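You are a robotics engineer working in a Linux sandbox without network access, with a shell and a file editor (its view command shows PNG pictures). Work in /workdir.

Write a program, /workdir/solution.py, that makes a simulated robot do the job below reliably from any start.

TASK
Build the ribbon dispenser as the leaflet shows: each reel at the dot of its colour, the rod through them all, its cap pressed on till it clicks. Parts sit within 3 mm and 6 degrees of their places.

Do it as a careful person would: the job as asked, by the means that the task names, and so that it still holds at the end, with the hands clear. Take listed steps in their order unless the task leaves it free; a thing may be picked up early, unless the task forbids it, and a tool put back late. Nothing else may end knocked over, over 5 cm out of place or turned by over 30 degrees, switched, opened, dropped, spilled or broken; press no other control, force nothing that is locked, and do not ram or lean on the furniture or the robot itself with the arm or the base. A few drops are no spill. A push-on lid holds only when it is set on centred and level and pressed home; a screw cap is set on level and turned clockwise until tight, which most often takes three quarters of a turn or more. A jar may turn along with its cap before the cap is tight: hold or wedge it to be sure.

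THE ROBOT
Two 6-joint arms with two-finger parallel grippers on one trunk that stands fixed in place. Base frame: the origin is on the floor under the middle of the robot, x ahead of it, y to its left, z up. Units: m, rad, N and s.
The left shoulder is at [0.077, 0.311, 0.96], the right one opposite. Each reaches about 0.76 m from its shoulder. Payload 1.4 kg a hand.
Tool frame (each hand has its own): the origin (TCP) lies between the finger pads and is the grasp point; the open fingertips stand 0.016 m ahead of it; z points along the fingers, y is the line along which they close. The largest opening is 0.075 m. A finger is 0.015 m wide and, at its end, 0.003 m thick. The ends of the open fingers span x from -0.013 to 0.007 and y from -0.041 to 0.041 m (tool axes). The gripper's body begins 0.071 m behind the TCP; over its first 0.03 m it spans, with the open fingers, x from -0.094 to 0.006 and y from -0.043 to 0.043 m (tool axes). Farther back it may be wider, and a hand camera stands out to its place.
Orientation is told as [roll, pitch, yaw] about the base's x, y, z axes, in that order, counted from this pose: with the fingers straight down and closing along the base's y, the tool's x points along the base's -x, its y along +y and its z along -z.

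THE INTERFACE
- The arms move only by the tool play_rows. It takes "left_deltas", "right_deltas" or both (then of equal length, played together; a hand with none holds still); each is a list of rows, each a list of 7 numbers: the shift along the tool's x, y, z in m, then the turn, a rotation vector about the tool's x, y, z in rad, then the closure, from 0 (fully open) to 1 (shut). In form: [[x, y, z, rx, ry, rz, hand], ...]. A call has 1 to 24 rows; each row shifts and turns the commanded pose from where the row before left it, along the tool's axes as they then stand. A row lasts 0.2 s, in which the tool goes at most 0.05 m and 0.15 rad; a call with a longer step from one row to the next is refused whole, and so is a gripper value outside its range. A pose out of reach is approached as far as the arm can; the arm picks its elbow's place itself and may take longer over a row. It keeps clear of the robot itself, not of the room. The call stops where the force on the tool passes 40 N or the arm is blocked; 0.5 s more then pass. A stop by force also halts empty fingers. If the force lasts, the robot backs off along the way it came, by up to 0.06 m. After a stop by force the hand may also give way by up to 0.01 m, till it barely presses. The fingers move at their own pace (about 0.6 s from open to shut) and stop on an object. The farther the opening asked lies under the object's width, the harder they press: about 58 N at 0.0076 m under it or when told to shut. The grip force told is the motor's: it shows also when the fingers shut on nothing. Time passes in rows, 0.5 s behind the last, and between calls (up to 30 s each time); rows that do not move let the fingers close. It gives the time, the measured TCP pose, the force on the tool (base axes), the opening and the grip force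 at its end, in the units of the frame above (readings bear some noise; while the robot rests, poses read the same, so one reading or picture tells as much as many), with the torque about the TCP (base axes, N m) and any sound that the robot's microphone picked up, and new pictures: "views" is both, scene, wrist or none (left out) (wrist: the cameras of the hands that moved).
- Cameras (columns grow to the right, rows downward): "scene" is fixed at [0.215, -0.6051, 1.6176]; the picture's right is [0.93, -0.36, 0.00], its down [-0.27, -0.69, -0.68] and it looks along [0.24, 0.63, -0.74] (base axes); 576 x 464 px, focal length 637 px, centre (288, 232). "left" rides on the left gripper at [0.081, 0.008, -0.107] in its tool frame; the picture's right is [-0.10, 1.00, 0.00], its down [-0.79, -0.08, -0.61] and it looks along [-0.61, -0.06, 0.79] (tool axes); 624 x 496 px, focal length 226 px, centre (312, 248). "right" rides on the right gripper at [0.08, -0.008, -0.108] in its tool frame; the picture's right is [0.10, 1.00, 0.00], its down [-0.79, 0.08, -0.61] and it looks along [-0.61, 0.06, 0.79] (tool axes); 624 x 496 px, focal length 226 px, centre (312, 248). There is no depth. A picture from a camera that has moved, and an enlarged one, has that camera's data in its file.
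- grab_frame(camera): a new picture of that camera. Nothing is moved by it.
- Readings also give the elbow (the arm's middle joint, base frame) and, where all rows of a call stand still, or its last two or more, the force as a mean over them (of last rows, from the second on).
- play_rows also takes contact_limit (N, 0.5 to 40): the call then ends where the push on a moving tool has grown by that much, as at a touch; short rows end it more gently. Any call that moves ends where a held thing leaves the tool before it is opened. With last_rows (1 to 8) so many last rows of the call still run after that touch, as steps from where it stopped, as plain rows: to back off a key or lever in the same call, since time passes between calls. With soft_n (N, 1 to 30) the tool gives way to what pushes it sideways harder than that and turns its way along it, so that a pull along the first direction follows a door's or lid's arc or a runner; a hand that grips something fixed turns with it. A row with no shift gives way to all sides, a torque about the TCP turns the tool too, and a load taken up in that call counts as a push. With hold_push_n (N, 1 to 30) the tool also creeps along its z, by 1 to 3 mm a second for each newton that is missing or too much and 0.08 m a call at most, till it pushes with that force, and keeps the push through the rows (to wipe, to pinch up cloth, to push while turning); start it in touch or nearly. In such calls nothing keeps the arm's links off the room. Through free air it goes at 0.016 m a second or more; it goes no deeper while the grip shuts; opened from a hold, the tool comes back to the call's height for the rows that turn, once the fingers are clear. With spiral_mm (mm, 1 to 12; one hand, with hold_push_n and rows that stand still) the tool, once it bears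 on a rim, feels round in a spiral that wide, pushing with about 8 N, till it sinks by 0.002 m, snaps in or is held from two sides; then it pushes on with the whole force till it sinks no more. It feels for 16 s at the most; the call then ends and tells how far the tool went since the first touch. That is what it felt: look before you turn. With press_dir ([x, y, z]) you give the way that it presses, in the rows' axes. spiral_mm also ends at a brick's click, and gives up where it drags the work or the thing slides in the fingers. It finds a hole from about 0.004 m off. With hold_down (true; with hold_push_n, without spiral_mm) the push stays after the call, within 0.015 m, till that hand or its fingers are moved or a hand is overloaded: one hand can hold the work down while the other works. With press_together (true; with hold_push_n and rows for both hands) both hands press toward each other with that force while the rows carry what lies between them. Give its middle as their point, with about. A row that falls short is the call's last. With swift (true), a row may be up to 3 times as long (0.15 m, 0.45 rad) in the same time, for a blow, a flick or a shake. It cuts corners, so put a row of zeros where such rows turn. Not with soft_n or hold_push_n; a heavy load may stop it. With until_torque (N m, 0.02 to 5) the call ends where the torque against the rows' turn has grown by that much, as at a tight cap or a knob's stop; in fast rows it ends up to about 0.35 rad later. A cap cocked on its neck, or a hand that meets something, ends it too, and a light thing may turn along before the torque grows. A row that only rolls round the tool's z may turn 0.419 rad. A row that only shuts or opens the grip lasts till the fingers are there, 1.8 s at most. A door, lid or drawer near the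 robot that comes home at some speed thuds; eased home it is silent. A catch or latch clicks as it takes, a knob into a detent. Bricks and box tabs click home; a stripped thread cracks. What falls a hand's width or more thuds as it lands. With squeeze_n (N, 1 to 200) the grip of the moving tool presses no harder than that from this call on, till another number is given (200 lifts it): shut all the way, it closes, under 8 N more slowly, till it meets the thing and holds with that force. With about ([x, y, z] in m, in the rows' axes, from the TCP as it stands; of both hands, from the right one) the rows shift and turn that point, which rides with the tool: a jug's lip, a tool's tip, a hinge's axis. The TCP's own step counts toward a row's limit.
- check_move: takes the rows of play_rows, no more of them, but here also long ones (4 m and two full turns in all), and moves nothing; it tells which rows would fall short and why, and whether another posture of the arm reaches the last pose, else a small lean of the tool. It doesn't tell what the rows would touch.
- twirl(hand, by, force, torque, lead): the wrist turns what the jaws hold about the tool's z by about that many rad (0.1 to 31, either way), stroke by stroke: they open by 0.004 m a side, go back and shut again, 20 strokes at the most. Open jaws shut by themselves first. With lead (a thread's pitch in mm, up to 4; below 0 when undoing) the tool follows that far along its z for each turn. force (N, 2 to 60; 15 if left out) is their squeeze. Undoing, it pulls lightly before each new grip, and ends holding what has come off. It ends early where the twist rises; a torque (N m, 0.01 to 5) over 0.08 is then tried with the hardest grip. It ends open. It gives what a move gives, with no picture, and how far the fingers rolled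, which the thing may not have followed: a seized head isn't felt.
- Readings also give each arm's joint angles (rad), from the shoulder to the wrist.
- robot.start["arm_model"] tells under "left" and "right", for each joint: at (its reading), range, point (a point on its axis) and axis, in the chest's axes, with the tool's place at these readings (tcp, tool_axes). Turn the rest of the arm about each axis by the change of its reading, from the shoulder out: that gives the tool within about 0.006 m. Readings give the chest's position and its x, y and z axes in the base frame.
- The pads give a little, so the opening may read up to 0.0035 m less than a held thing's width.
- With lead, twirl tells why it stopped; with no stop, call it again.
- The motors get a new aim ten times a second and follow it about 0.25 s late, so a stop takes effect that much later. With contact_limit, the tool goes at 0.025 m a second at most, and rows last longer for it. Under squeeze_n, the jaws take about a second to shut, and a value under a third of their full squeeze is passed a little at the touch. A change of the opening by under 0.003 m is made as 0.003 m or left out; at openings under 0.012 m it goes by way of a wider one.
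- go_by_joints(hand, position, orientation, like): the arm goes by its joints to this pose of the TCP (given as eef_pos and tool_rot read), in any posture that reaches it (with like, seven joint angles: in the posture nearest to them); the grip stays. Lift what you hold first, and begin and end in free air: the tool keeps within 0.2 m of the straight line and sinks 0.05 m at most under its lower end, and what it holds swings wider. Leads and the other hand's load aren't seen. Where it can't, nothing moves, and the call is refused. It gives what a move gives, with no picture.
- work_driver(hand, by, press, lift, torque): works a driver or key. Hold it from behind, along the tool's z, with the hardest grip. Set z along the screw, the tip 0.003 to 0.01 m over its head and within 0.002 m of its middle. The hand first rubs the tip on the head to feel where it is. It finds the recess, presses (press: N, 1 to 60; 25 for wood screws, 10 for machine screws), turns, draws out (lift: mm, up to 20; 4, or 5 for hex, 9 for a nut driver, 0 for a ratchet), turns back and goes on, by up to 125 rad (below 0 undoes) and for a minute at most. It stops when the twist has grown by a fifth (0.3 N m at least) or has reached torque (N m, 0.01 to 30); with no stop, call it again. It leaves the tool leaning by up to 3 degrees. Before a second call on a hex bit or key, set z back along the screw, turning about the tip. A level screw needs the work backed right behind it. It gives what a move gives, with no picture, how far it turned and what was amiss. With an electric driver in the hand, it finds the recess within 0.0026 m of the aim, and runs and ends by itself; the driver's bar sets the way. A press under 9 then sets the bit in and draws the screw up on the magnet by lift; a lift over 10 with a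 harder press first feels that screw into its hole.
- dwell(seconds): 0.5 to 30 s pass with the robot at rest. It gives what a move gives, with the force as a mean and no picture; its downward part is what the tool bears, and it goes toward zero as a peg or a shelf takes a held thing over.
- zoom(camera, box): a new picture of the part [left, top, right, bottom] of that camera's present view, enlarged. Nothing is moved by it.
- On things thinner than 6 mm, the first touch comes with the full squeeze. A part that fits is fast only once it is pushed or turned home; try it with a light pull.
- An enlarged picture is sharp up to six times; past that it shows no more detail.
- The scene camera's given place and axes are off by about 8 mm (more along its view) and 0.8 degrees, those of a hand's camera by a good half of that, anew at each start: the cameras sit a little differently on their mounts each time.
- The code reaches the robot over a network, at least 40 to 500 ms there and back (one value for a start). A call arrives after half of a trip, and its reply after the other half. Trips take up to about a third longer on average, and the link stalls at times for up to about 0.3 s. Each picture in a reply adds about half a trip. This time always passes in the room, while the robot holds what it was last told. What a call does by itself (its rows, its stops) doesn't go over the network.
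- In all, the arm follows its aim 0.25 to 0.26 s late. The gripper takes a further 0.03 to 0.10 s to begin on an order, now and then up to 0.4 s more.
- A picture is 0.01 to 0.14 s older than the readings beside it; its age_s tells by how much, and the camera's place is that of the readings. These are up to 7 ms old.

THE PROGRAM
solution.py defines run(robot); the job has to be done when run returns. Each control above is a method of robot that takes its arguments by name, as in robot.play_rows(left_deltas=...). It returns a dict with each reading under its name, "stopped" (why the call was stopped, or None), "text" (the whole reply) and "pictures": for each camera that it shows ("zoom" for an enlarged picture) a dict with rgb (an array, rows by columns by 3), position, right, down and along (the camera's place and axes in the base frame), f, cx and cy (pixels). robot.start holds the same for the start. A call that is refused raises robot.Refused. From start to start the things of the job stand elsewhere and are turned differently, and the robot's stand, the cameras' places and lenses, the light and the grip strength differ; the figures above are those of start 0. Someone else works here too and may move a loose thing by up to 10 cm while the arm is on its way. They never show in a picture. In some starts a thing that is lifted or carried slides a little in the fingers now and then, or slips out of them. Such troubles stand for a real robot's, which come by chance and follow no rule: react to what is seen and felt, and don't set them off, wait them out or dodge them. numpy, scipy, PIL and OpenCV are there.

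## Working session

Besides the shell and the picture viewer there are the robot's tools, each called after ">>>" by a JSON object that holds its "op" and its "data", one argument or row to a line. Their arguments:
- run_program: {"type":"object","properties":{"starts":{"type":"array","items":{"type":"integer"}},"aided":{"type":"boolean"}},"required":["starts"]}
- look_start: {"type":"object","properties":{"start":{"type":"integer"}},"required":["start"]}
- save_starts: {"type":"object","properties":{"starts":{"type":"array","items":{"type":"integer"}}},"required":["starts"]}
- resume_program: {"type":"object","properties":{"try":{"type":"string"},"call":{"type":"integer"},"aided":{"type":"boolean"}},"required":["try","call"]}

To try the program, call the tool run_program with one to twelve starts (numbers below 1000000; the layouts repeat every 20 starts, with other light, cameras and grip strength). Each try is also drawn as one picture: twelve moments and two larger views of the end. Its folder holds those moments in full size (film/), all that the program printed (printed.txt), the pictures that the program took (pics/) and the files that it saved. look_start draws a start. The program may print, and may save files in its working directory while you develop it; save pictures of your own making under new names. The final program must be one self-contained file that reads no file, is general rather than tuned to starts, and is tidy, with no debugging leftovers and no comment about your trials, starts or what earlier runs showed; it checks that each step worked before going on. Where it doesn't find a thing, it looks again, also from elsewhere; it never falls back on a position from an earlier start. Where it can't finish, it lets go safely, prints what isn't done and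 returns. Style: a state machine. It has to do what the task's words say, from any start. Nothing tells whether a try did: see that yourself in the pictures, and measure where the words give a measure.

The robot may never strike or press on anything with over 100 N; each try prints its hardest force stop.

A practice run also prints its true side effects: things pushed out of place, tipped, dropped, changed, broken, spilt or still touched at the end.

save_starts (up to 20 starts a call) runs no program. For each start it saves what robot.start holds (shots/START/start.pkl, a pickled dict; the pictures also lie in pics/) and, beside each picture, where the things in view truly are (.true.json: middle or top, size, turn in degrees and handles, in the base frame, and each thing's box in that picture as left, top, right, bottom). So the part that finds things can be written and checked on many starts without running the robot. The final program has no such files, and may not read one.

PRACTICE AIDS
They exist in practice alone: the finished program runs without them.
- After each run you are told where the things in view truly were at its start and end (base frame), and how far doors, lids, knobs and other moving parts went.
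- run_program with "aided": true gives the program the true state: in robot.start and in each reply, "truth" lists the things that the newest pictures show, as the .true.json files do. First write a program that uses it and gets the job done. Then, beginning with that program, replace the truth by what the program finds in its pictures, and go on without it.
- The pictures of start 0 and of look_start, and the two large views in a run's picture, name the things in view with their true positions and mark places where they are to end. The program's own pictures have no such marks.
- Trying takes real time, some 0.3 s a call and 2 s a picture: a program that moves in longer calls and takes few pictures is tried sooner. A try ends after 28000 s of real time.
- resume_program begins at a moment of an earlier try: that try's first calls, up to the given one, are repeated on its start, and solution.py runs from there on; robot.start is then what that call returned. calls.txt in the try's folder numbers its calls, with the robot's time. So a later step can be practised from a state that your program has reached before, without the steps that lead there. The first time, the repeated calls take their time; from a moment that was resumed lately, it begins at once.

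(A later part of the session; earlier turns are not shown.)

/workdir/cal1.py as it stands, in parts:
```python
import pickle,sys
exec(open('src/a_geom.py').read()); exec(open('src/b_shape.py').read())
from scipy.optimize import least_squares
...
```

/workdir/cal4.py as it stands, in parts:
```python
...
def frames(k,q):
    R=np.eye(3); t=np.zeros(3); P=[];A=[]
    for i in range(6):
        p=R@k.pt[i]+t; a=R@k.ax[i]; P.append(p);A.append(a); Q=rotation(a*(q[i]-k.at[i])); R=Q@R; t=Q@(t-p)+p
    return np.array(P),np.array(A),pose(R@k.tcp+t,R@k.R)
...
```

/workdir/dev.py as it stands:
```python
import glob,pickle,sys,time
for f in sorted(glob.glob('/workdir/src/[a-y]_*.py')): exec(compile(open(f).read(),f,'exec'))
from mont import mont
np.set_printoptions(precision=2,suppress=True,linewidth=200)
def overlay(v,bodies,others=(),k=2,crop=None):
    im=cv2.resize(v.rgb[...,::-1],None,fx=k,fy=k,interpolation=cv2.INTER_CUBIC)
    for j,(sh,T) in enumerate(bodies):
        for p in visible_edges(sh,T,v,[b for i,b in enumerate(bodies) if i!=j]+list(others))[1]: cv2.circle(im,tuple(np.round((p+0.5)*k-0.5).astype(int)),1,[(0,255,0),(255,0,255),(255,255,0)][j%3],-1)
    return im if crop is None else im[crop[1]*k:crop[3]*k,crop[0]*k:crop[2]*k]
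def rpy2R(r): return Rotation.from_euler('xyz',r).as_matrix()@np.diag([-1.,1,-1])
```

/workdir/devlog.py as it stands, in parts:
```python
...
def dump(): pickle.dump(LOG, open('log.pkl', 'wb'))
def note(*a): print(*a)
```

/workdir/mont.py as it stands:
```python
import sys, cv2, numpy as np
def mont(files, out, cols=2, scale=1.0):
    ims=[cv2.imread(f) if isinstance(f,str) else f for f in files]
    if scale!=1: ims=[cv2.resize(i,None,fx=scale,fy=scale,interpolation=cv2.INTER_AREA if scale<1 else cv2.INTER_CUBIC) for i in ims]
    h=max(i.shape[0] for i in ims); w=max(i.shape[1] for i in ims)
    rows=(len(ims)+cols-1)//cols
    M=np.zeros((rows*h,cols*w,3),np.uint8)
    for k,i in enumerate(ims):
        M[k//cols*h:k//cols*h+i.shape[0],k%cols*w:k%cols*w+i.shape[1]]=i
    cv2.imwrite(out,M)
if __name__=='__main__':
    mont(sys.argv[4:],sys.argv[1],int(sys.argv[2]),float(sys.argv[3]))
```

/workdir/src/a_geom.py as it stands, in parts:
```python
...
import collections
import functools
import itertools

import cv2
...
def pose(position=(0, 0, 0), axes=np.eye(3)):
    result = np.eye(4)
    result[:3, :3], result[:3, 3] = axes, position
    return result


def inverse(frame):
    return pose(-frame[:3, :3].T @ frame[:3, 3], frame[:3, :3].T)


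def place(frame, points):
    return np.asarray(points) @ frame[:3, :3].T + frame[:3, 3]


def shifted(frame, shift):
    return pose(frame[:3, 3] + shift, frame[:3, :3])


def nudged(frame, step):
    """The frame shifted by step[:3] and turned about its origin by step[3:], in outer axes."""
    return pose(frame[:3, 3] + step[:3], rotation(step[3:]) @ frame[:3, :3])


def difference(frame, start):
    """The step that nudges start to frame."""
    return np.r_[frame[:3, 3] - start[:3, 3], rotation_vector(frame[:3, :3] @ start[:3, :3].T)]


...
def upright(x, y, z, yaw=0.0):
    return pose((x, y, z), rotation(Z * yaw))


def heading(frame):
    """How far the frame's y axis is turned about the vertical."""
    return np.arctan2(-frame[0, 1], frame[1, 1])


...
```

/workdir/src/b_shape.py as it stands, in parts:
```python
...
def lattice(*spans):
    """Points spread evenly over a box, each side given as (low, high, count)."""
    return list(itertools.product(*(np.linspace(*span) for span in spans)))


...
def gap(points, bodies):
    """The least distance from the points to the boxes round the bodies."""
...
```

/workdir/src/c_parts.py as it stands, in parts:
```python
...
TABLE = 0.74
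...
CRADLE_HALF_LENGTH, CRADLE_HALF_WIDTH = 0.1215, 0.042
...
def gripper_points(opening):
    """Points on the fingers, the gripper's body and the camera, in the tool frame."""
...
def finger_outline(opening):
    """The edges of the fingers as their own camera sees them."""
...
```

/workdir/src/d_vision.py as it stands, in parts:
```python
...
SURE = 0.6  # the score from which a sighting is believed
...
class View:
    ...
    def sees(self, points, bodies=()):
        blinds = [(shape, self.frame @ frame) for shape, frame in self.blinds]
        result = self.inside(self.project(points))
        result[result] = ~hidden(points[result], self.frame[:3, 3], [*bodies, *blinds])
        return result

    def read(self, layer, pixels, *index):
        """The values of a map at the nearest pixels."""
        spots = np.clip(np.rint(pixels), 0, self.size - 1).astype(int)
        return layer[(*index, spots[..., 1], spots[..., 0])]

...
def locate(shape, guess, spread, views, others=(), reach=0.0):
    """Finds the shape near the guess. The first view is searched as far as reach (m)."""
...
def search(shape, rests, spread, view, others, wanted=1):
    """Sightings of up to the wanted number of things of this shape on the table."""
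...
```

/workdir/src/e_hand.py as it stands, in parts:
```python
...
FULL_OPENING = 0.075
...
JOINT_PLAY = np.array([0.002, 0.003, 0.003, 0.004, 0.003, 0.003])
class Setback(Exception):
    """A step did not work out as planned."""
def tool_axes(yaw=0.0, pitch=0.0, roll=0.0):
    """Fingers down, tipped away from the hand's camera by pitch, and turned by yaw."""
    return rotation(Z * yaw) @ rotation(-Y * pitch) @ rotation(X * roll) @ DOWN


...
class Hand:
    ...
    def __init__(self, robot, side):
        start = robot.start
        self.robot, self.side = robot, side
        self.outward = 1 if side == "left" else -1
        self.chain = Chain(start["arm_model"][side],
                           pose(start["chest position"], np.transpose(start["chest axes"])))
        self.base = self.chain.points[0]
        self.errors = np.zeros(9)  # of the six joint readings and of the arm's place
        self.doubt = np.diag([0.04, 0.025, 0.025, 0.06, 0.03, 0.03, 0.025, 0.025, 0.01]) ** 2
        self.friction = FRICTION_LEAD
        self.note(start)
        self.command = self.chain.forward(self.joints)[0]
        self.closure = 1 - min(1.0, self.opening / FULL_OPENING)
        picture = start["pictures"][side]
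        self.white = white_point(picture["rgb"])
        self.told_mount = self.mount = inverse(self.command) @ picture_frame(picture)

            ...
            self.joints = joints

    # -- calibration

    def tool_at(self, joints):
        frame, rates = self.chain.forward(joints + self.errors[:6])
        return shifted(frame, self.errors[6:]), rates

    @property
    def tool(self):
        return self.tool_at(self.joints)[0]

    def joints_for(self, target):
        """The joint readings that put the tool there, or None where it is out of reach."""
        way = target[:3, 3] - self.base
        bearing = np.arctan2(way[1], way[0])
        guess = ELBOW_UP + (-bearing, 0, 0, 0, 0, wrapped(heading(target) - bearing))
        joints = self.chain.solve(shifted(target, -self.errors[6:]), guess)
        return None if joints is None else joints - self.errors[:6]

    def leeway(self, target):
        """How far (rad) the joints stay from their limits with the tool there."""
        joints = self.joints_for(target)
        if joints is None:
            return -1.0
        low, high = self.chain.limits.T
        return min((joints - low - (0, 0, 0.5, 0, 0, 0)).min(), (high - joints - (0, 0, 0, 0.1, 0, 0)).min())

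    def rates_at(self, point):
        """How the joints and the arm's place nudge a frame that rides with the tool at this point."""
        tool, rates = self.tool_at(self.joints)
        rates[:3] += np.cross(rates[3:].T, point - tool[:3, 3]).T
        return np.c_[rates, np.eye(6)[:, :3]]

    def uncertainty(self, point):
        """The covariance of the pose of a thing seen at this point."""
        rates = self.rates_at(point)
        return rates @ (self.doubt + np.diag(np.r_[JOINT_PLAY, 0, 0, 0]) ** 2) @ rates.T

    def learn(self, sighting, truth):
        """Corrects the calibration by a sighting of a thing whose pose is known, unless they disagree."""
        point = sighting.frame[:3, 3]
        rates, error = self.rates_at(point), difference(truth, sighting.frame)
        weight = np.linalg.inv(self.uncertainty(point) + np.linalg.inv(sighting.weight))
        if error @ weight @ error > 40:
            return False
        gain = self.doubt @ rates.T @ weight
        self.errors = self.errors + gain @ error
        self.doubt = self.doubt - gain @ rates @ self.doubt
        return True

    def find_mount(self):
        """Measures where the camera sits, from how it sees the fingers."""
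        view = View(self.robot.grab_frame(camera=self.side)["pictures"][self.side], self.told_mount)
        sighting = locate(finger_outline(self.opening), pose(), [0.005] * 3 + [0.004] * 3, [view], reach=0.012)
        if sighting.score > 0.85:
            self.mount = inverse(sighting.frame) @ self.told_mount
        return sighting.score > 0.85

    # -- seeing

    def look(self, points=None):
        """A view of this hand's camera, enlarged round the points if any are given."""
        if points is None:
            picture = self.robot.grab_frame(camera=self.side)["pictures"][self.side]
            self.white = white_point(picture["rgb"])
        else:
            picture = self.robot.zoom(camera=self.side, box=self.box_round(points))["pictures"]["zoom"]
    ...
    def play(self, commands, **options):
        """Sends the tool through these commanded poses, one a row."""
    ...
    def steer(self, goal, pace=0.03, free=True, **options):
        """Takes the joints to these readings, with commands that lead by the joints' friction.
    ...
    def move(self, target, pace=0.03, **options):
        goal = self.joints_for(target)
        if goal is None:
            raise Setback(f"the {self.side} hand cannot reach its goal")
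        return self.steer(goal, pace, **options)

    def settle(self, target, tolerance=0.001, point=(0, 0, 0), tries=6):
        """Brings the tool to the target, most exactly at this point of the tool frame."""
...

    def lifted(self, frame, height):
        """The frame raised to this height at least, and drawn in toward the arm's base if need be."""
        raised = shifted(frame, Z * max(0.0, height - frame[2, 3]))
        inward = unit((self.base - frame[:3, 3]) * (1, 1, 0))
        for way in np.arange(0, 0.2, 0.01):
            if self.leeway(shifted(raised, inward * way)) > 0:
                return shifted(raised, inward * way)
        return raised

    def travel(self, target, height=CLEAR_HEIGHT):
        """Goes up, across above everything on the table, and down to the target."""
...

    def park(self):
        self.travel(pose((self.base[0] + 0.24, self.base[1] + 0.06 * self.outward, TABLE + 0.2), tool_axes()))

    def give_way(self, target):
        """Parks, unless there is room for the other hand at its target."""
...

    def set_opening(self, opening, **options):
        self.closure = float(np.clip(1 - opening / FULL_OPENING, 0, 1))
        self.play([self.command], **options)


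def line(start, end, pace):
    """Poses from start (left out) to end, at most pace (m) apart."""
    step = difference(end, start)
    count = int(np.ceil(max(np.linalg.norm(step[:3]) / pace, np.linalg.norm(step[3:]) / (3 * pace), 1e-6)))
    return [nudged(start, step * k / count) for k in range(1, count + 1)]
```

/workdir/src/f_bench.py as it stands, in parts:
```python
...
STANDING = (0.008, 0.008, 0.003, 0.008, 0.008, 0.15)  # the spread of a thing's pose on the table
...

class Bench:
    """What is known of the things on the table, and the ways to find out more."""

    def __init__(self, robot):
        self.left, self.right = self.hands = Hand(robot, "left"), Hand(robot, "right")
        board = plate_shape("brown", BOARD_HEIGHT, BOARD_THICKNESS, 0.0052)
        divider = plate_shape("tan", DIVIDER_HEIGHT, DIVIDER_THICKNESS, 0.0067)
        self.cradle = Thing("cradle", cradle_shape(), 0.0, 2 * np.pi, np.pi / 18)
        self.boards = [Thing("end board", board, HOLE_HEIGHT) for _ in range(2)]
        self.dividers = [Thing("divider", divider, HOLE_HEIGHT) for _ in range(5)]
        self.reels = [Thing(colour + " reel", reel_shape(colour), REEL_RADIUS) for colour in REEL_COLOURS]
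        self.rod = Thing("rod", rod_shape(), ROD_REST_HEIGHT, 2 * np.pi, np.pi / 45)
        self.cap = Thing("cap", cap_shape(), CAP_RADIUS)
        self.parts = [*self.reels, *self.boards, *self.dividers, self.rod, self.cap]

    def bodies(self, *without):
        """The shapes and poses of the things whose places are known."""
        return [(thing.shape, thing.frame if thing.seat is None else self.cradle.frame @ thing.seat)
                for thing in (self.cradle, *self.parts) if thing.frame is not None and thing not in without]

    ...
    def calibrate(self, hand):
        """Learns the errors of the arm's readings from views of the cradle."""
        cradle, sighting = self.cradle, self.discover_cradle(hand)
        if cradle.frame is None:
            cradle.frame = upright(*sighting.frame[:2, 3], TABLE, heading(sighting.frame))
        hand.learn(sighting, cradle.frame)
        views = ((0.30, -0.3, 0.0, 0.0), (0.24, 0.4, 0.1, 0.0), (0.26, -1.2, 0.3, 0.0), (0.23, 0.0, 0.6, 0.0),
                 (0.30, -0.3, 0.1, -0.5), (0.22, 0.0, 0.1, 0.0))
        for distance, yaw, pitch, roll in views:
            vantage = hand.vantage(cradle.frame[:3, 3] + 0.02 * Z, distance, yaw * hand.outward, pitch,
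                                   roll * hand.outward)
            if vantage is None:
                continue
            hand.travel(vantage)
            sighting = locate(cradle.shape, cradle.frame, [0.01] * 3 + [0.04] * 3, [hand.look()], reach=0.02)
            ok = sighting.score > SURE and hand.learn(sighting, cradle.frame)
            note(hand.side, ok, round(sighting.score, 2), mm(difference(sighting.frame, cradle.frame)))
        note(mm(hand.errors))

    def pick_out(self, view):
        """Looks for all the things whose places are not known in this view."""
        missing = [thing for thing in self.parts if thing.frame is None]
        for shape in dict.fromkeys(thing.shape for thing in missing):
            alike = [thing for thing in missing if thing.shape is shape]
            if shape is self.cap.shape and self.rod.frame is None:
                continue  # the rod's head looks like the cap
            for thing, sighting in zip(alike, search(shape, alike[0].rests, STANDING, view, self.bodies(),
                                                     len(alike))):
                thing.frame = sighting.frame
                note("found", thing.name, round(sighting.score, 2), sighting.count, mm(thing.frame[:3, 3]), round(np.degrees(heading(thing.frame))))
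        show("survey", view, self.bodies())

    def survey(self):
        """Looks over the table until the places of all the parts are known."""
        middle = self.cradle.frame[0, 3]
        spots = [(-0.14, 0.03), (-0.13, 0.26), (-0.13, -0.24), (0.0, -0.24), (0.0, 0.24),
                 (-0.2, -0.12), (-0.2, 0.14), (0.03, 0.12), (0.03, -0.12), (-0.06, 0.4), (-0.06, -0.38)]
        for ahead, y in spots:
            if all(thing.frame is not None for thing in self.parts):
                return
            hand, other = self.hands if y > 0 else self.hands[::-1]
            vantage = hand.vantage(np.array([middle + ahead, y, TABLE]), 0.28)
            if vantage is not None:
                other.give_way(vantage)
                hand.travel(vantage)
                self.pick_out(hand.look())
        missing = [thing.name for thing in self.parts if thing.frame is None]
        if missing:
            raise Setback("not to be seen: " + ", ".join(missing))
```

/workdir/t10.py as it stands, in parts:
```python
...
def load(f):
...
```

>>> {"op": "run_program", "data": {
  "starts": [0,18,3]
}}

```text
start 0: the program ran to its end; ended at 80 s after 37 calls; force stops 0; side effects: none; picture: runs/008_start0/film.png
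truly, at the start (base frame, m): dispenser cradle middle [0.587, 0.017, 0.755], turned 78.0 degrees; end board middle [0.64, 0.24, 0.773], turned -90.0 degrees; end board middle [0.64, -0.14, 0.773], turned -90.0 degrees; divider middle [0.455, -0.14, 0.767], turned -90.0 degrees; divider middle [0.455, -0.195, 0.767], turned -90.0 degrees; divider middle [0.455, -0.25, 0.767], turned -90.0 degrees; divider middle [0.55, -0.17, 0.767], turned -90.0 degrees; divider middle [0.55, -0.225, 0.767], turned -90.0 degrees; red satin reel middle [0.55, 0.302, 0.765], turned -180.0 degrees; orange satin reel middle [0.455, 0.24, 0.765], turned -180.0 degrees; yellow satin reel middle [0.55, 0.364, 0.765], turned -180.0 degrees; green satin reel middle [0.455, 0.364, 0.765], turned -180.0 degrees; blue satin reel middle [0.55, 0.24, 0.765], turned -180.0 degrees; purple satin reel middle [0.455, 0.302, 0.765], turned -180.0 degrees; reel rod middle [0.455, 0.055, 0.756], turned -90.0 degrees; rod cap middle [0.64, -0.23, 0.749], turned 90.0 degrees
truly, at the end (base frame, m): dispenser cradle middle [0.587, 0.017, 0.755], turned 78.0 degrees; end board middle [0.64, 0.24, 0.773], turned -90.0 degrees; end board middle [0.64, -0.14, 0.773], turned -90.0 degrees; divider middle [0.455, -0.14, 0.767], turned -90.0 degrees; divider middle [0.455, -0.25, 0.767], turned -90.0 degrees; divider middle [0.55, -0.17, 0.767], turned -90.0 degrees; divider middle [0.55, -0.225, 0.767], turned -90.0 degrees; red satin reel middle [0.55, 0.302, 0.765], turned -180.0 degrees; orange satin reel middle [0.455, 0.24, 0.765], turned -180.0 degrees; yellow satin reel middle [0.55, 0.364, 0.765], turned -180.0 degrees; green satin reel middle [0.455, 0.364, 0.765], turned -180.0 degrees; blue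 satin reel middle [0.55, 0.24, 0.765], turned -180.0 degrees; purple satin reel middle [0.455, 0.302, 0.765], turned -180.0 degrees; reel rod middle [0.455, 0.055, 0.756], turned -90.0 degrees; rod cap middle [0.64, -0.23, 0.749], turned 90.0 degrees; leaflet middle [0.885, 0.14, 0.873], turned -90.0 degrees
True [-5.7 -3.  -1.8 -3.2  1.   3.6]
True [-7.9 -2.   4.5 -4.2  4.3  1.9]
right True 0.83 [ 0.3  0.5  2.1  0.7 -4.  -7.7]
right True 0.83 [  0.6   3.7   6.1   5.6 -12.7   0.5]
right True 0.85 [-4.1  0.3 -1.4 -5.4 11.   1.4]
right True 0.82 [-0.2  1.7  1.6  2.7 -0.7  1.2]
right True 0.87 [-1.4  1.6 -1.5  2.   2.3  3.6]
right True 0.81 [ 0.5  0.8  1.6  2.6 -1.7 -0.3]
[-19.6   5.5 -10.7  15.7 -58.6  -7.4  13.7  -7.1  -1.9]
left True 0.89 [  3.3  -4.    6.3 -13.4  -4.    6.2]
left True 0.87 [ -1.9  -4.7   1.7 -11.6  -7.8  -6.2]
left True 0.89 [-0.5  0.2  0.   0.3 14.  -0.4]
left True 0.88 [-3.5  0.4 -0.1 -3.  -1.6 -0.7]
left True 0.88 [ 0.5  1.  -1.  -2.5  1.2 -1.7]
left True 0.88 [-0.2 -1.2  1.   0.  -0.2 -0.2]
[  5.2   9.6 -28.  111.1  -2.  -93.7  32.3  -2.1  -8.6]
found red reel 0.85 207 [562.  294.6 765.9] 0
found orange reel 0.92 207 [467.3 233.1 767.4] -1
found yellow reel 0.88 187 [561.6 354.4 766.9] 0
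found blue reel 0.89 208 [561.9 233.4 765.6] -1
found purple reel 0.88 146 [466.9 292.3 769.1] -1
found end board 0.71 75 [587.5 -21.7 768.8] 77
found divider 0.95 127 [ 564.  -179.   764.4] 0
found divider 0.82 120 [ 563.7 -235.   764.2] 0
found divider 0.92 129 [ 467.1 -147.1  765.6] 0
found divider 0.75 129 [ 466.6 -259.4  765.3] 0
found divider 0.78 129 [ 466.7 -202.9  765.8] 0
found rod 0.9 201 [468.1  49.8 753. ] 0
found cap 0.93 55 [ 650.2 -234.3  748.8] 178
found green reel 0.87 205 [467.2 362.4 767. ] 0
found end board 0.83 141 [653.9 238.5 763.5] 0
cpu 3.504158193000001 [ 2.9 10.3 11.3  0.3  6.6  5.7] [ 5.   6.4  1.1  3.9 10.2  8.3]

start 18: the program ran to its end; ended at 76 s after 41 calls; force stops 0; side effects: none; picture: runs/008_start18/film.png
truly, at the start (base frame, m): dispenser cradle middle [0.41, 0.098, 0.755], turned 171.0 degrees; end board middle [0.44, 0.19, 0.773], turned -90.0 degrees; end board middle [0.44, -0.19, 0.773], turned -90.0 degrees; divider middle [0.255, -0.19, 0.767], turned -90.0 degrees; divider middle [0.255, -0.245, 0.767], turned -90.0 degrees; divider middle [0.255, -0.3, 0.767], turned -90.0 degrees; divider middle [0.35, -0.22, 0.767], turned -90.0 degrees; divider middle [0.35, -0.275, 0.767], turned -90.0 degrees; red satin reel middle [0.35, 0.252, 0.765], turned -180.0 degrees; orange satin reel middle [0.255, 0.19, 0.765], turned -180.0 degrees; yellow satin reel middle [0.35, 0.314, 0.765], turned -180.0 degrees; green satin reel middle [0.255, 0.314, 0.765], turned -180.0 degrees; blue satin reel middle [0.35, 0.19, 0.765], turned -180.0 degrees; purple satin reel middle [0.255, 0.252, 0.765], turned -180.0 degrees; reel rod middle [0.255, 0.005, 0.756], turned -90.0 degrees; rod cap middle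 [0.44, -0.28, 0.749], turned 90.0 degrees
truly, at the end (base frame, m): dispenser cradle middle [0.41, 0.098, 0.755], turned 171.0 degrees; end board middle [0.44, 0.19, 0.773], turned -90.0 degrees; end board middle [0.44, -0.19, 0.773], turned -90.0 degrees; divider middle [0.255, -0.19, 0.767], turned -90.0 degrees; divider middle [0.255, -0.245, 0.767], turned -90.0 degrees; divider middle [0.255, -0.3, 0.767], turned -90.0 degrees; divider middle [0.35, -0.22, 0.767], turned -90.0 degrees; divider middle [0.35, -0.275, 0.767], turned -90.0 degrees; red satin reel middle [0.35, 0.252, 0.765], turned -180.0 degrees; orange satin reel middle [0.255, 0.19, 0.765], turned -180.0 degrees; yellow satin reel middle [0.35, 0.314, 0.765], turned -180.0 degrees; green satin reel middle [0.255, 0.314, 0.765], turned -180.0 degrees; blue satin reel middle [0.35, 0.19, 0.765], turned -180.0 degrees; purple satin reel middle [0.255, 0.252, 0.765], turned -180.0 degrees; reel rod middle [0.255, 0.005, 0.756], turned -90.0 degrees; rod cap middle [0.44, -0.28, 0.749], turned 90.0 degrees
True [-2.4  5.3 -0.6 -3.2  3.2  4.7]
True [-1.   6.5  3.9  0.8 -1.1 -2.5]
right True 0.91 [-5.2  5.2  3.   3.9  2.3 -0. ]
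right True 0.89 [-0.1  0.6  2.6 11.5 -8.5  7.7]
right True 0.89 [-0.4 -0.7 -0.1 -4.1  8.1 -3.6]
right True 0.89 [ 0.5  0.8  1.6  3.5  0.8 -1.2]
right True 0.91 [-1.3  0.1 -1.4  0.9  7.1  0.2]
right True 0.88 [-0.7  0.3  1.1  1.   0.9  1.3]
[-62.1  -1.4  -6.2 -12.5  -2.6 -63.3 -25.8  15.7  -4.3]
left True 0.85 [-4.2  3.5 -0.7 10.2  3.9  4.2]
left True 0.83 [-1.6  3.  -0.3  9.9  3.6  5.1]
left True 0.82 [-0.8 -2.9  0.5 12.  -8.4 -3.8]
left True 0.81 [ 0.9 -0.8  1.3 -8.9  4.5  2.2]
left True 0.87 [-2.1  0.7 -0.1  6.7  1.8 -1.6]
left True 0.82 [-1.1 -0.2  0.3 -2.7  2.1 -1.2]
[63.6 -6.8  2.9 16.4 10.3 13.9 20.5 14.8 -2.5]
found red reel 0.71 207 [361.4 246.  762. ] -3
found orange reel 0.73 207 [262.3 189.  765.9] -4
found yellow reel 0.83 193 [364.2 305.5 763.3] -4
found green reel 0.72 88 [270.6 312.7 762.9] -4
found blue reel 0.74 207 [357.4 184.3 762.6] -3
found end board 0.79 100 [ 429.2 -208.5  763.4] 175
found end board 0.78 65 [448.3 177.7 767.1] -4
found divider 0.92 113 [ 238.1 -191.2  769.7] -3
found divider 0.91 113 [ 238.1 -191.3  769.7] 177
found divider 0.77 127 [ 333.3 -230.7  766.9] -3
found divider 0.82 111 [ 329.9 -287.5  766.8] -4
found divider 0.61 117 [247.4  18.9 767.8] 87
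found rod 0.69 186 [250.6   4.2 753.4] -4
found cap 0.88 48 [ 420.8 -297.9  747.7] 1
found purple reel 0.61 186 [267.1 256.2 766.4] -3
cpu 3.1480388490000006 [ 4.1 13.5 10.1  4.8  5.7  5.9] [3.5 8.7 6.7 4.3 9.3 8.9]

start 3: the program ran to its end; ended at 75 s after 37 calls; force stops 0; side effects: none; picture: runs/008_start3/film.png
truly, at the start (base frame, m): dispenser cradle middle [0.531, 0.042, 0.755], turned 55.0 degrees; end board middle [0.54, 0.24, 0.773], turned -90.0 degrees; end board middle [0.54, -0.14, 0.773], turned -90.0 degrees; divider middle [0.355, -0.14, 0.767], turned -90.0 degrees; divider middle [0.355, -0.195, 0.767], turned -90.0 degrees; divider middle [0.355, -0.25, 0.767], turned -90.0 degrees; divider middle [0.45, -0.17, 0.767], turned -90.0 degrees; divider middle [0.45, -0.225, 0.767], turned -90.0 degrees; red satin reel middle [0.45, 0.302, 0.765], turned 180.0 degrees; orange satin reel middle [0.355, 0.24, 0.765], turned 180.0 degrees; yellow satin reel middle [0.45, 0.364, 0.765], turned 180.0 degrees; green satin reel middle [0.355, 0.364, 0.765], turned 180.0 degrees; blue satin reel middle [0.45, 0.24, 0.765], turned 180.0 degrees; purple satin reel middle [0.355, 0.302, 0.765], turned 180.0 degrees; reel rod middle [0.355, 0.055, 0.756], turned -90.0 degrees; rod cap middle [0.54, -0.23, 0.749], turned 90.0 degrees
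truly, at the end (base frame, m): dispenser cradle middle [0.531, 0.042, 0.755], turned 55.0 degrees; end board middle [0.54, 0.24, 0.773], turned -90.0 degrees; end board middle [0.54, -0.14, 0.773], turned -90.0 degrees; divider middle [0.355, -0.14, 0.767], turned -90.0 degrees; divider middle [0.355, -0.195, 0.767], turned -90.0 degrees; divider middle [0.355, -0.25, 0.767], turned -90.0 degrees; divider middle [0.45, -0.17, 0.767], turned -90.0 degrees; divider middle [0.45, -0.225, 0.767], turned -90.0 degrees; red satin reel middle [0.45, 0.302, 0.765], turned 180.0 degrees; orange satin reel middle [0.355, 0.24, 0.765], turned 180.0 degrees; yellow satin reel middle [0.45, 0.364, 0.765], turned 180.0 degrees; green satin reel middle [0.355, 0.364, 0.765], turned 180.0 degrees; blue satin reel middle [0.45, 0.24, 0.765], turned 180.0 degrees; purple satin reel middle [0.355, 0.302, 0.765], turned 180.0 degrees; reel rod middle [0.355, 0.055, 0.756], turned -90.0 degrees; rod cap middle [0.54, -0.23, 0.749], turned 90.0 degrees
True [-1.6 -3.   3.1 -4.6 -2.4  6.1]
False [0. 0. 0. 0. 0. 0.]
right True 0.84 [ 0.9 -3.6  1.8  1.2  5.2 -6. ]
right True 0.88 [-3.7  8.  -0.6  1.2  3.5 -0.8]
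right False 0.86 [ 6.9 -9.4  1.1 -3.8  1.3 -1.4]
right True 0.83 [-2.1  1.1  0.1  4.5  7.3 -1. ]
right True 0.89 [ 3.  -7.   0.5  1.5 -5.3  0.6]
right True 0.8 [-1.4  2.9  1.6  5.2  8.5 -1.1]
[ 32.4 -17.8   3.2   6.7  40.2  19.7   0.6  -3.9 -12.5]
left True 0.89 [-0.3 -0.8  2.4 -3.8  7.7  0.1]
left True 0.86 [-0.8 -1.9  1.9 -4.2 -0.1 -3.2]
left True 0.84 [-1.6  0.5 -0.2  7.4  4.3  0. ]
left True 0.83 [ 0.5 -2.   2.8 -7.2 -3.1  1. ]
left True 0.87 [-0.9 -0.1 -2.1  0.   5.8 -4.9]
left True 0.84 [-0.5 -0.7  1.1 -0.7  4.  -1.1]
[-17.4   1.7  -4.   23.3   9.7 -17.7 -17.6  -7.   -2. ]
found red reel 0.73 206 [425.5 299.1 765.1] 1
found orange reel 0.81 206 [332.2 234.2 767.6] 1
found blue reel 0.79 208 [426.8 237.5 765.1] 1
found end board 0.88 141 [523.3 246.6 761.1] 2
found end board 0.88 141 [523.5 246.7 760.9] -178
found divider 0.75 127 [ 439.2 -231.1  764.3] 1
found divider 0.84 127 [ 437.8 -174.8  764.7] 1
found divider 0.92 113 [ 340.2 -144.2  767. ] 1
found divider 0.83 115 [ 341.4 -200.   767.1] 1
found divider 0.62 117 [336.5  33.9 770.3] 91
found yellow reel 0.78 206 [425.1 366.2 764.5] 1
found green reel 0.74 209 [330.8 363.5 767. ] 1
found purple reel 0.73 211 [332.  302.5 765.8] 1
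found rod 0.62 86 [338.4 -24.2 752.9] -179
found cap 0.76 50 [334.6 171.2 754.1] 1
cpu 4.435042826 [ 3.2 15.4 12.1  1.5  7.7  9.3] [5.7 6.8 1.3 1.7 7.3 9.7]
```

```bash
cd /workdir && ls runs/008_start*/ov* && python3 mont.py v/a.png 3 1 runs/008_start0/ov* runs/008_start18/ov* runs/008_start3/ov*
```

```text
runs/008_start0/ov001_survey.jpg
runs/008_start0/ov002_survey.jpg
runs/008_start18/ov001_survey.jpg
runs/008_start18/ov002_survey.jpg
runs/008_start3/ov001_survey.jpg
runs/008_start3/ov002_survey.jpg
```

View /workdir/v/a.png

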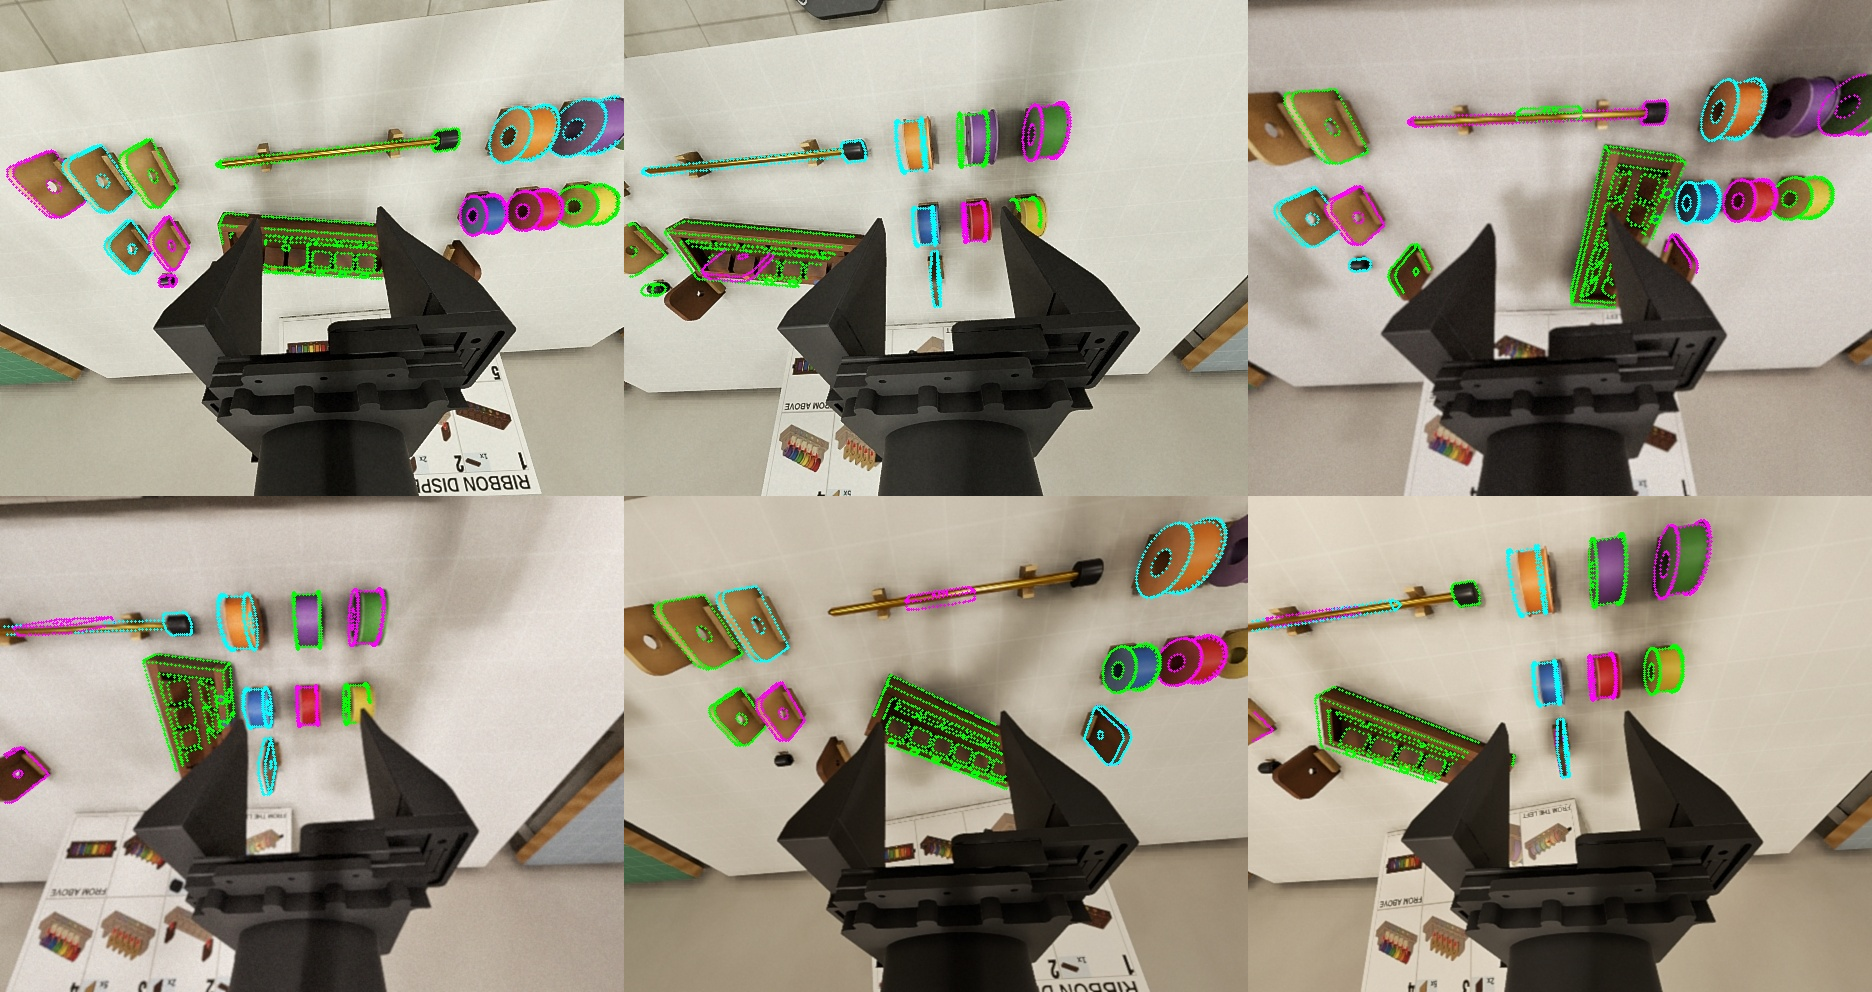

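```bash
cd /workdir && python3 - <<'E'
s=open('src/e_hand.py').read()
s=s.replace('''        self.errors = np.zeros(9)  # of the six joint readings and of the arm's place
        self.doubt = np.diag([0.04, 0.025, 0.025, 0.06, 0.03, 0.03, 0.025, 0.025, 0.01]) ** 2
''','''        self.errors = np.zeros(15)  # of the six joint readings, the arm's place and the camera's mount
        self.doubt = np.diag([0.05, 0.02, 0.025, 0.06, 0.04, 0.05, 0.025, 0.025, 0.006,
                              0.005, 0.005, 0.005, 0.007, 0.007, 0.007]) ** 2
''')
s=s.replace("self.told_mount = self.mount = inverse","self.told_mount = inverse")
s=s.replace("self.errors[6:]","self.errors[6:9]")
s=s.replace('''    def joints_for(''','''    @property
    def mount(self):
        return nudged(self.told_mount, self.errors[9:])

    def joints_for(''')
a=s.index('    def rates_at('); b=s.index('    # -- seeing')
s=s[:a]+'''    def rates_at(self, point):
        """How each of the errors nudges a frame that rides with the camera at this point."""
        tool, arm = self.tool_at(self.joints)
        mount = np.kron(np.eye(2), tool[:3, :3])
        for rates, origin in ((arm, tool), (mount, tool @ self.mount)):
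            rates[:3] += np.cross(rates[3:].T, point - origin[:3, 3]).T
        return np.c_[arm, np.eye(6)[:, :3], mount]

    def learn(self, sighting, truth, own=False):
        """Corrects the calibration by a sighting of a thing whose pose is known, unless they disagree.

        Of the hand's own fingers, only the camera's mount can be learnt."""
        rates, error = self.rates_at(sighting.frame[:3, 3]), difference(truth, sighting.frame)
        rates[:, :9] *= not own
        noise = rates[:, :6] * JOINT_PLAY ** 2 @ rates[:, :6].T + 4 * np.linalg.inv(sighting.weight)
        weight = np.linalg.inv(rates @ self.doubt @ rates.T + noise)
        if sighting.score < SURE or error @ weight @ error > 40:
            return False
        gain = self.doubt @ rates.T @ weight
        self.errors = self.errors + gain @ error
        self.doubt = self.doubt - gain @ rates @ self.doubt
        return True

    def learn_mount(self):
        """Measures where the camera sits, from how it sees the fingers."""
        view = self.look(place(self.tool, lattice((-0.04, 0.01, 2), (-0.06, 0.06, 2), (-0.04, 0.02, 2))))
        view.blinds = ()
        sighting = locate(finger_outline(self.opening), self.tool, [0.006] * 3 + [0.03] * 3, [view], reach=0.012)
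        note("fingers", round(sighting.score, 2), mm(difference(sighting.frame, self.tool)))
        return sighting.score > 0.8 and self.learn(sighting, self.tool, own=True)

'''+s[b:]
s=s.replace('''    def set_opening(self, opening, **options):
        self.closure = float(np.clip(1 - opening / FULL_OPENING, 0, 1))
        self.play([self.command], **options)
''','''    def set_opening(self, opening, **options):
        self.closure = float(np.clip(1 - opening / FULL_OPENING, 0, 1))
        self.play([self.command], **options)

    def grip(self, width, squeeze=200):
        """Shuts the fingers and tells whether they hold something of this width."""
        self.set_opening(0.0, squeeze_n=squeeze)
        return self.holds(width)

    def holds(self, width):
        return width - 0.0042 < self.opening < width + 0.002
''')
open('src/e_hand.py','w').write(s)

s=open('src/f_bench.py').read()
a=s.index('        hand.learn(sighting, cradle.frame)\n'); b=s.index('    def survey(')
s=s[:a]+'''        hand.learn(sighting, cradle.frame)
        views = ((0.30, -0.3, 0.0, 0.0), (0.24, 0.4, 0.1, 0.0), (0.26, -1.2, 0.3, 0.0), (0.23, 0.0, 0.6, 0.0),
                 (0.30, -0.3, 0.1, -0.5), (0.22, -0.8, 0.0, 0.3), (0.21, 0.0, 0.1, 0.0))
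        mounted, learnt = False, 0
        for distance, yaw, pitch, roll in views:
            vantage = hand.vantage(cradle.frame[:3, 3] + 0.02 * Z, distance, yaw * hand.outward, pitch,
                                   roll * hand.outward)
            if vantage is not None:
                hand.travel(vantage)
                mounted = mounted or hand.learn_mount()
                sighting = locate(cradle.shape, cradle.frame, [0.01] * 3 + [0.04] * 3, [hand.look()], reach=0.02)
                note(hand.side, round(sighting.score, 2), mm(difference(sighting.frame, cradle.frame)))
                learnt += hand.learn(sighting, cradle.frame)
        note(learnt, mm(hand.errors), mm(np.sqrt(np.diag(hand.doubt))))

    def inspect(self, hand, thing, spread=STANDING, reach=0.012):
        """Takes a close look at the thing where it was last seen, and tells whether it is there."""
        box = place(thing.frame, list(itertools.product(*np.transpose(thing.shape.bounds) + (-reach, reach))))
        view, others = hand.look(box), self.bodies(thing)
        sighting = locate(thing.shape, levelled(thing.frame, thing.rests), spread, [view], others, reach)
        note("inspect", thing.name, round(sighting.score, 2), sighting.count, mm(difference(sighting.frame, thing.frame)))
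        show(thing.name.replace(" ", "_"), view, [(thing.shape, sighting.frame)], others)
        if sighting.score > SURE and sighting.count > 30:
            thing.frame = sighting.frame
        return thing.frame is sighting.frame

    def pick_out(self, views):
        """Looks for the missing parts in the last view, and believes what another view bears out."""
        missing = [thing for thing in self.parts if thing.frame is None]
        for shape in dict.fromkeys(thing.shape for thing in missing):
            if shape is self.cap.shape and self.rod.frame is None:
                continue  # the rod's head looks like the cap
            alike = [thing for thing in missing if thing.shape is shape]
            for sighting in search(shape, alike[0].rests, STANDING, views[-1], self.bodies(), len(alike)):
                others, inside = self.bodies(), place(sighting.frame, shape.inside)
                seconds = (locate(shape, sighting.frame, STANDING, [view], others, 0.008) for view in views[-2::-1]
                           if view.sees(inside, others).mean() > 0.7)
                if gap(inside, others) > 0.002 and any(second.score > SURE for second in seconds):
                    thing = alike.pop()
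                    thing.frame = sighting.frame
                    note("found", thing.name, round(sighting.score, 2), sighting.count, mm(thing.frame[:3, 3]), round(np.degrees(heading(thing.frame))))
        show("survey", views[-1], self.bodies())

'''+s[b:]
s=s.replace("self.parts = [*self.reels, *self.boards, *self.dividers, self.rod, self.cap]","self.parts = [self.rod, *self.reels, *self.boards, *self.dividers, self.cap]")
s=s.replace('''        spots = [(-0.14, 0.03), (-0.13, 0.26), (-0.13, -0.24), (0.0, -0.24), (0.0, 0.24),
                 (-0.2, -0.12), (-0.2, 0.14), (0.03, 0.12), (0.03, -0.12), (-0.06, 0.4), (-0.06, -0.38)]
''','''        spots = [(-0.1, 0.14), (-0.1, 0.3), (-0.1, -0.08), (-0.1, -0.24), (0.02, -0.16), (0.02, 0.2),
                 (-0.2, 0.05), (-0.2, -0.25), (-0.2, 0.28), (0.02, -0.34), (0.02, 0.38), (0.08, 0.02)]
        views = []
''')
s=s.replace("                self.pick_out(hand.look())\n","                views.append(hand.look())\n                self.pick_out(views)\n")
s=s.replace('''class Bench:''','''def levelled(frame, rests):
    """The frame as it would be if it rested exactly on the table."""
    return upright(*frame[:2, 3], rests[0][2, 3], heading(frame))


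class Bench:''')
open('src/f_bench.py','w').write(s)
s=open('src/a_geom.py').read()
s=s.replace("import functools\n","import functools\nimport heapq\n")
open('src/a_geom.py','w').write(s)
E
cat > src/g_cradle.py <<'E'


# ---------------------------------------------------------------- turning the cradle

END_WALL, END_WALL_THICKNESS = 0.1156, 0.0117
WALL_OPENING = 0.026
CELL, TURNS = 0.01, 48


class CradleRoute:
    """A way to drag the cradle by its end walls until its dots face the robot, within reach of both arms.

    A node is the cradle's x and y in cells and its heading in parts of a full turn."""

    def __init__(self, bench):
        self.others = bench.bodies(bench.cradle)
        self.outline = np.array(lattice((-CRADLE_HALF_WIDTH, CRADLE_HALF_WIDTH, 9),
                                        (-CRADLE_HALF_LENGTH, CRADLE_HALF_LENGTH, 25), (0.018, 0.018, 1)))
        stocked = [frame[0, 3] for _, frame in self.others]
        self.near = min(stocked) - 0.03
        self.far = max(max(stocked) + 0.1, place(bench.cradle.frame, self.outline)[:, 0].max())
        self.grips = []
        for hand, end, yaw, pitch in itertools.product(bench.hands, (-1, 1), (0, np.pi), (0.0, 0.3, 0.6)):
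            fingertips = pose((0, end * END_WALL, 0.0175), tool_axes(yaw, pitch))
            self.grips.append((hand, fingertips @ pose((0, 0, -0.016))))
        frame = bench.cradle.frame
        self.start = (*map(round, frame[:2, 3] / CELL), round(heading(frame) / (2 * np.pi) * TURNS) % TURNS)
        self.goal = min(itertools.product(range(36, 66), range(-12, 13), (0,)),
                        key=lambda node: np.hypot(node[0] - 36, 0.5 * node[1]) + 1000 * max(0, 0.03 - self.room(node)))

    @staticmethod
    def frame(node):
        return upright(node[0] * CELL, node[1] * CELL, TABLE, node[2] * 2 * np.pi / TURNS)

    @functools.cache
    def room(self, node):
        """How far the cradle stays from the other things and from the unknown parts of the table."""
        points = place(self.frame(node), self.outline)
        return min(gap(points, self.others), points[:, 0].min() - self.near, self.far + 0.018 - points[:, 0].max())

    def can_hold(self, node, index):
        hand, grip = self.grips[index]
        tool = self.frame(node) @ grip
        return (hand.leeway(shifted(tool, 0.02 * Z)) > 0.02
                and gap(place(tool, gripper_points(WALL_OPENING)), self.others) > 0.007)

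    def first_stroke(self):
        """The hand, its grip and the cradle's poses for the first stroke of the cheapest route."""
        def estimate(node):
            turn = min(node[2], TURNS - node[2])
            return 2 * (1.5 * turn + abs(node[0] - self.goal[0]) + abs(node[1] - self.goal[1]))

        free = -1
        queue, seen = [(0.0, 0.0, ((self.start, free),))], set()
        while queue and len(seen) < 40000:
            _, cost, path = heapq.heappop(queue)
            node, grip = path[-1]
            if path[-1] in seen:
                continue
            seen.add(path[-1])
            if grip != free and not self.can_hold(node, grip):
                continue
            if node == self.goal:
                stroke = list(itertools.takewhile(lambda state: state[1] != free, path[1:]))
                note("route", len(seen), [(a, b) for a, b in path if b == free], node, len(path))
                return (*self.grips[stroke[0][1]], [self.frame(node) for node, _ in stroke])
            if grip == free:
                moves = [(node, index, 1.0) for index in range(len(self.grips))]
            else:
                moves = [(node, free, 15.0)]
                for step, price in zip(np.r_[np.eye(3), -np.eye(3)].astype(int), (1, 1, 1.5) * 2):
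                    after = (node[0] + step[0], node[1] + step[1], (node[2] + step[2]) % TURNS)
                    if self.room(after) > min(0.006, self.room(node)):
                        moves.append((after, grip, price + 1000 * max(0, 0.018 - self.room(after))))
            for after, held, price in moves:
                heapq.heappush(queue, (cost + price + estimate(after), cost + price, (*path, (after, held))))
        raise Setback("there is no room to turn the cradle")


def drag_cradle(bench, hand, grip, frames):
    """Takes the cradle by an end wall and drags it through the frames."""
    cradle = bench.cradle
    hand.set_opening(WALL_OPENING)
    bench.other(hand).park()
    hand.travel(hand.lifted(cradle.frame @ grip, TABLE + 0.07))
    if not bench.inspect(hand, cradle):
        raise Setback("the cradle is not where it was")
    hand.move(shifted(cradle.frame @ grip, 0.017 * Z), 0.01)
    hand.settle(shifted(cradle.frame @ grip, 0.017 * Z), 0.002)
    hand.move(cradle.frame @ grip, 0.006)
    hand.settle(cradle.frame @ grip, 0.002, tries=2)
    held = inverse(hand.tool) @ cradle.frame
    if hand.grip(END_WALL_THICKNESS):
        for frame in frames[1:] + frames[-1:]:
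            hand.move(shifted(frame @ inverse(held), 0.003 * Z), 0.008)
            note("drag", mm(difference(hand.tool @ held, frame)), hand.opening, hand.force)
            if not hand.holds(END_WALL_THICKNESS):
                break
        cradle.frame = levelled(hand.tool @ held, cradle.rests)
        hand.relax()
    hand.set_opening(WALL_OPENING)
    hand.move(shifted(hand.tool, 0.02 * Z), 0.008)
    hand.travel(hand.vantage(cradle.frame[:3, 3], 0.24))
    if not bench.inspect(hand, cradle, reach=0.025):
        raise Setback("the cradle is not where it was put")
E
python3 - <<'E'
s=open('/workdir/src/e_hand.py').read()
s=s.replace('''    def lifted(''','''    def relax(self):
        """Takes the command back to where the arm is, so that it no longer pushes."""
        self.steer(self.joints, free=False)

    def lifted(''')
s=s.replace("    def park(self):\n        self.travel(pose((self.base[0] + 0.24, self.base[1] + 0.06 * self.outward, TABLE + 0.2), tool_axes()))",
'''    def park(self):
        home = pose((self.base[0] + 0.24, self.base[1] + 0.06 * self.outward, TABLE + 0.2), tool_axes())
        if np.linalg.norm(difference(home, self.tool)) > 0.06:
            self.travel(home)''')
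open('/workdir/src/e_hand.py','w').write(s)
s=open('/workdir/src/f_bench.py').read()
s=s.replace('''    def bodies(''','''    def other(self, hand):
        return self.right if hand is self.left else self.left

    def bodies(''')
open('/workdir/src/f_bench.py','w').write(s)
s=open('/workdir/dev.py').read()
s+='''
def note(*a): print(*a)
def mm(a): return (np.asarray(a)*1e3).round(1)
def show(*a,**k): pass
'''
open('/workdir/dev.py','w').write(s)
E
cat > t12.py <<'E'
from dev import *
import json
def truebench(st):
    class R: start=pickle.load(open(f'shots/{st}/start.pkl','rb'))
    B=Bench(R); T={}
    for f in glob.glob(f'shots/{st}/pics/*.true.json'):
        for t in json.load(open(f))['things']: T[t['name']]=t
    x0,y0=T['reel rod']['centre'][:2]; y0-=.005; c=T['dispenser cradle']
    B.cradle.frame=upright(*c['centre'][:2],TABLE,np.radians(c['yaw']+90))
    P=[(0,.005),(.095,.252),(0,.19),(.095,.314),(0,.314),(.095,.19),(0,.252),(.185,.19),(.185,-.19),(0,-.19),(0,-.245),(0,-.3),(.095,-.22),(.095,-.275),(.185,-.28)]
    for t,(dx,dy) in zip(B.parts,P): t.frame=shifted(t.rests[0],(x0+dx,y0+dy,0))
    return B
if __name__=='__main__':
  for st in range(20):
    B=truebench(st); t=time.time(); r=CradleRoute(B); print(st,end=' ')
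    try: h,g,fr=r.first_stroke(); print('    ',h.side,len(fr),round(time.time()-t,1),'min room',mm(min(gap(place(f,r.outline),r.others) for f in fr)))
    except Setback as e: print(e,time.time()-t)
E
python3 t12.py 2>&1 | sed 's/np.int64//g'
```

```text
0 route 7700 [((59, 2, 22), -1), (((61), (2), (16)), -1), (((61), (2), (9)), -1)] ((54), (2), (0)) 37
     right 9 23.7 min room 17.7
1 route 276 [((53, 10, 14), -1), (((49), (2), (5)), -1)] ((44), (2), (0)) 35
     left 22 0.8 min room 17.7
2 route 22 [((43, 1, 6), -1)] ((36), (2), (0)) 16
     left 15 0.3 min room 19.3
3 route 224 [((53, 4, 19), -1), (((50), (2), (6)), -1)] ((44), (2), (0)) 34
     left 19 0.7 min room 16.7
4 route 387 [((39, 2, 22), -1), (((39), (2), (5)), -1)] ((36), (2), (0)) 33
     left 22 1.0 min room 16.7
5 route 248 [((52, 4, 41), -1), (((44), (3), (0)), -1)] ((44), (2), (0)) 21
     left 17 0.8 min room 33.0
6 route 241 [((47, -2, 14), -1), (((43), (2), (4)), -1)] ((39), (2), (0)) 30
     left 19 0.8 min room 17.9
7 route 26 [((51, -1, 9), -1)] ((44), (0), (0)) 19
     left 18 0.3 min room 16.7
8 route 1580 [((42, 0, 24), -1), (((41), (0), (11)), -1)] ((36), (0), (0)) 34
     left 15 2.9 min room 16.7
9 route 420 [((46, 6, 26), -1), (((41), (2), (34)), -1)] ((36), (2), (0)) 40
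     left 18 1.1 min room 16.7
10 route 10 [((41, 0, 1), -1)] ((36), (0), (0)) 8
     left 7 0.3 min room 53.0
11 route 3359 [((49, 1, 24), -1), (((46), (2), (16)), -1), (((43), (2), (4)), -1)] ((39), (2), (0)) 45
     left 17 6.1 min room 17.7
12 route 211 [((48, 3, 30), -1), (((39), (5), (0)), -1)] ((39), (2), (0)) 40
     left 34 0.7 min room 16.7
13 route 24 [((48, 2, 43), -1)] ((39), (0), (0)) 18
     left 17 0.3 min room 32.1
14 route 316 [((44, -1, 20), -1), (((44), (0), (5)), -1)] ((39), (0), (0)) 34
     left 21 0.9 min room 16.7
15 route 24 [((50, 6, 6), -1)] ((44), (2), (0)) 18
     left 17 0.3 min room 19.4
16 route 24 [((48, 2, 46), -1)] ((44), (2), (0)) 8
     left 7 0.3 min room 30.0
17 route 310 [((47, 2, 20), -1), (((44), (0), (5)), -1)] ((39), (0), (0)) 34
     left 21 0.9 min room 16.7
18 route 238 [((41, 10, 35), -1), (((36), (1), (46)), -1)] ((36), (0), (0)) 34
     left 28 0.8 min room 16.7
19 route 25 [((58, -1, 1), -1)] ((44), (0), (0)) 18
     left 17 0.3 min room 33.0
```

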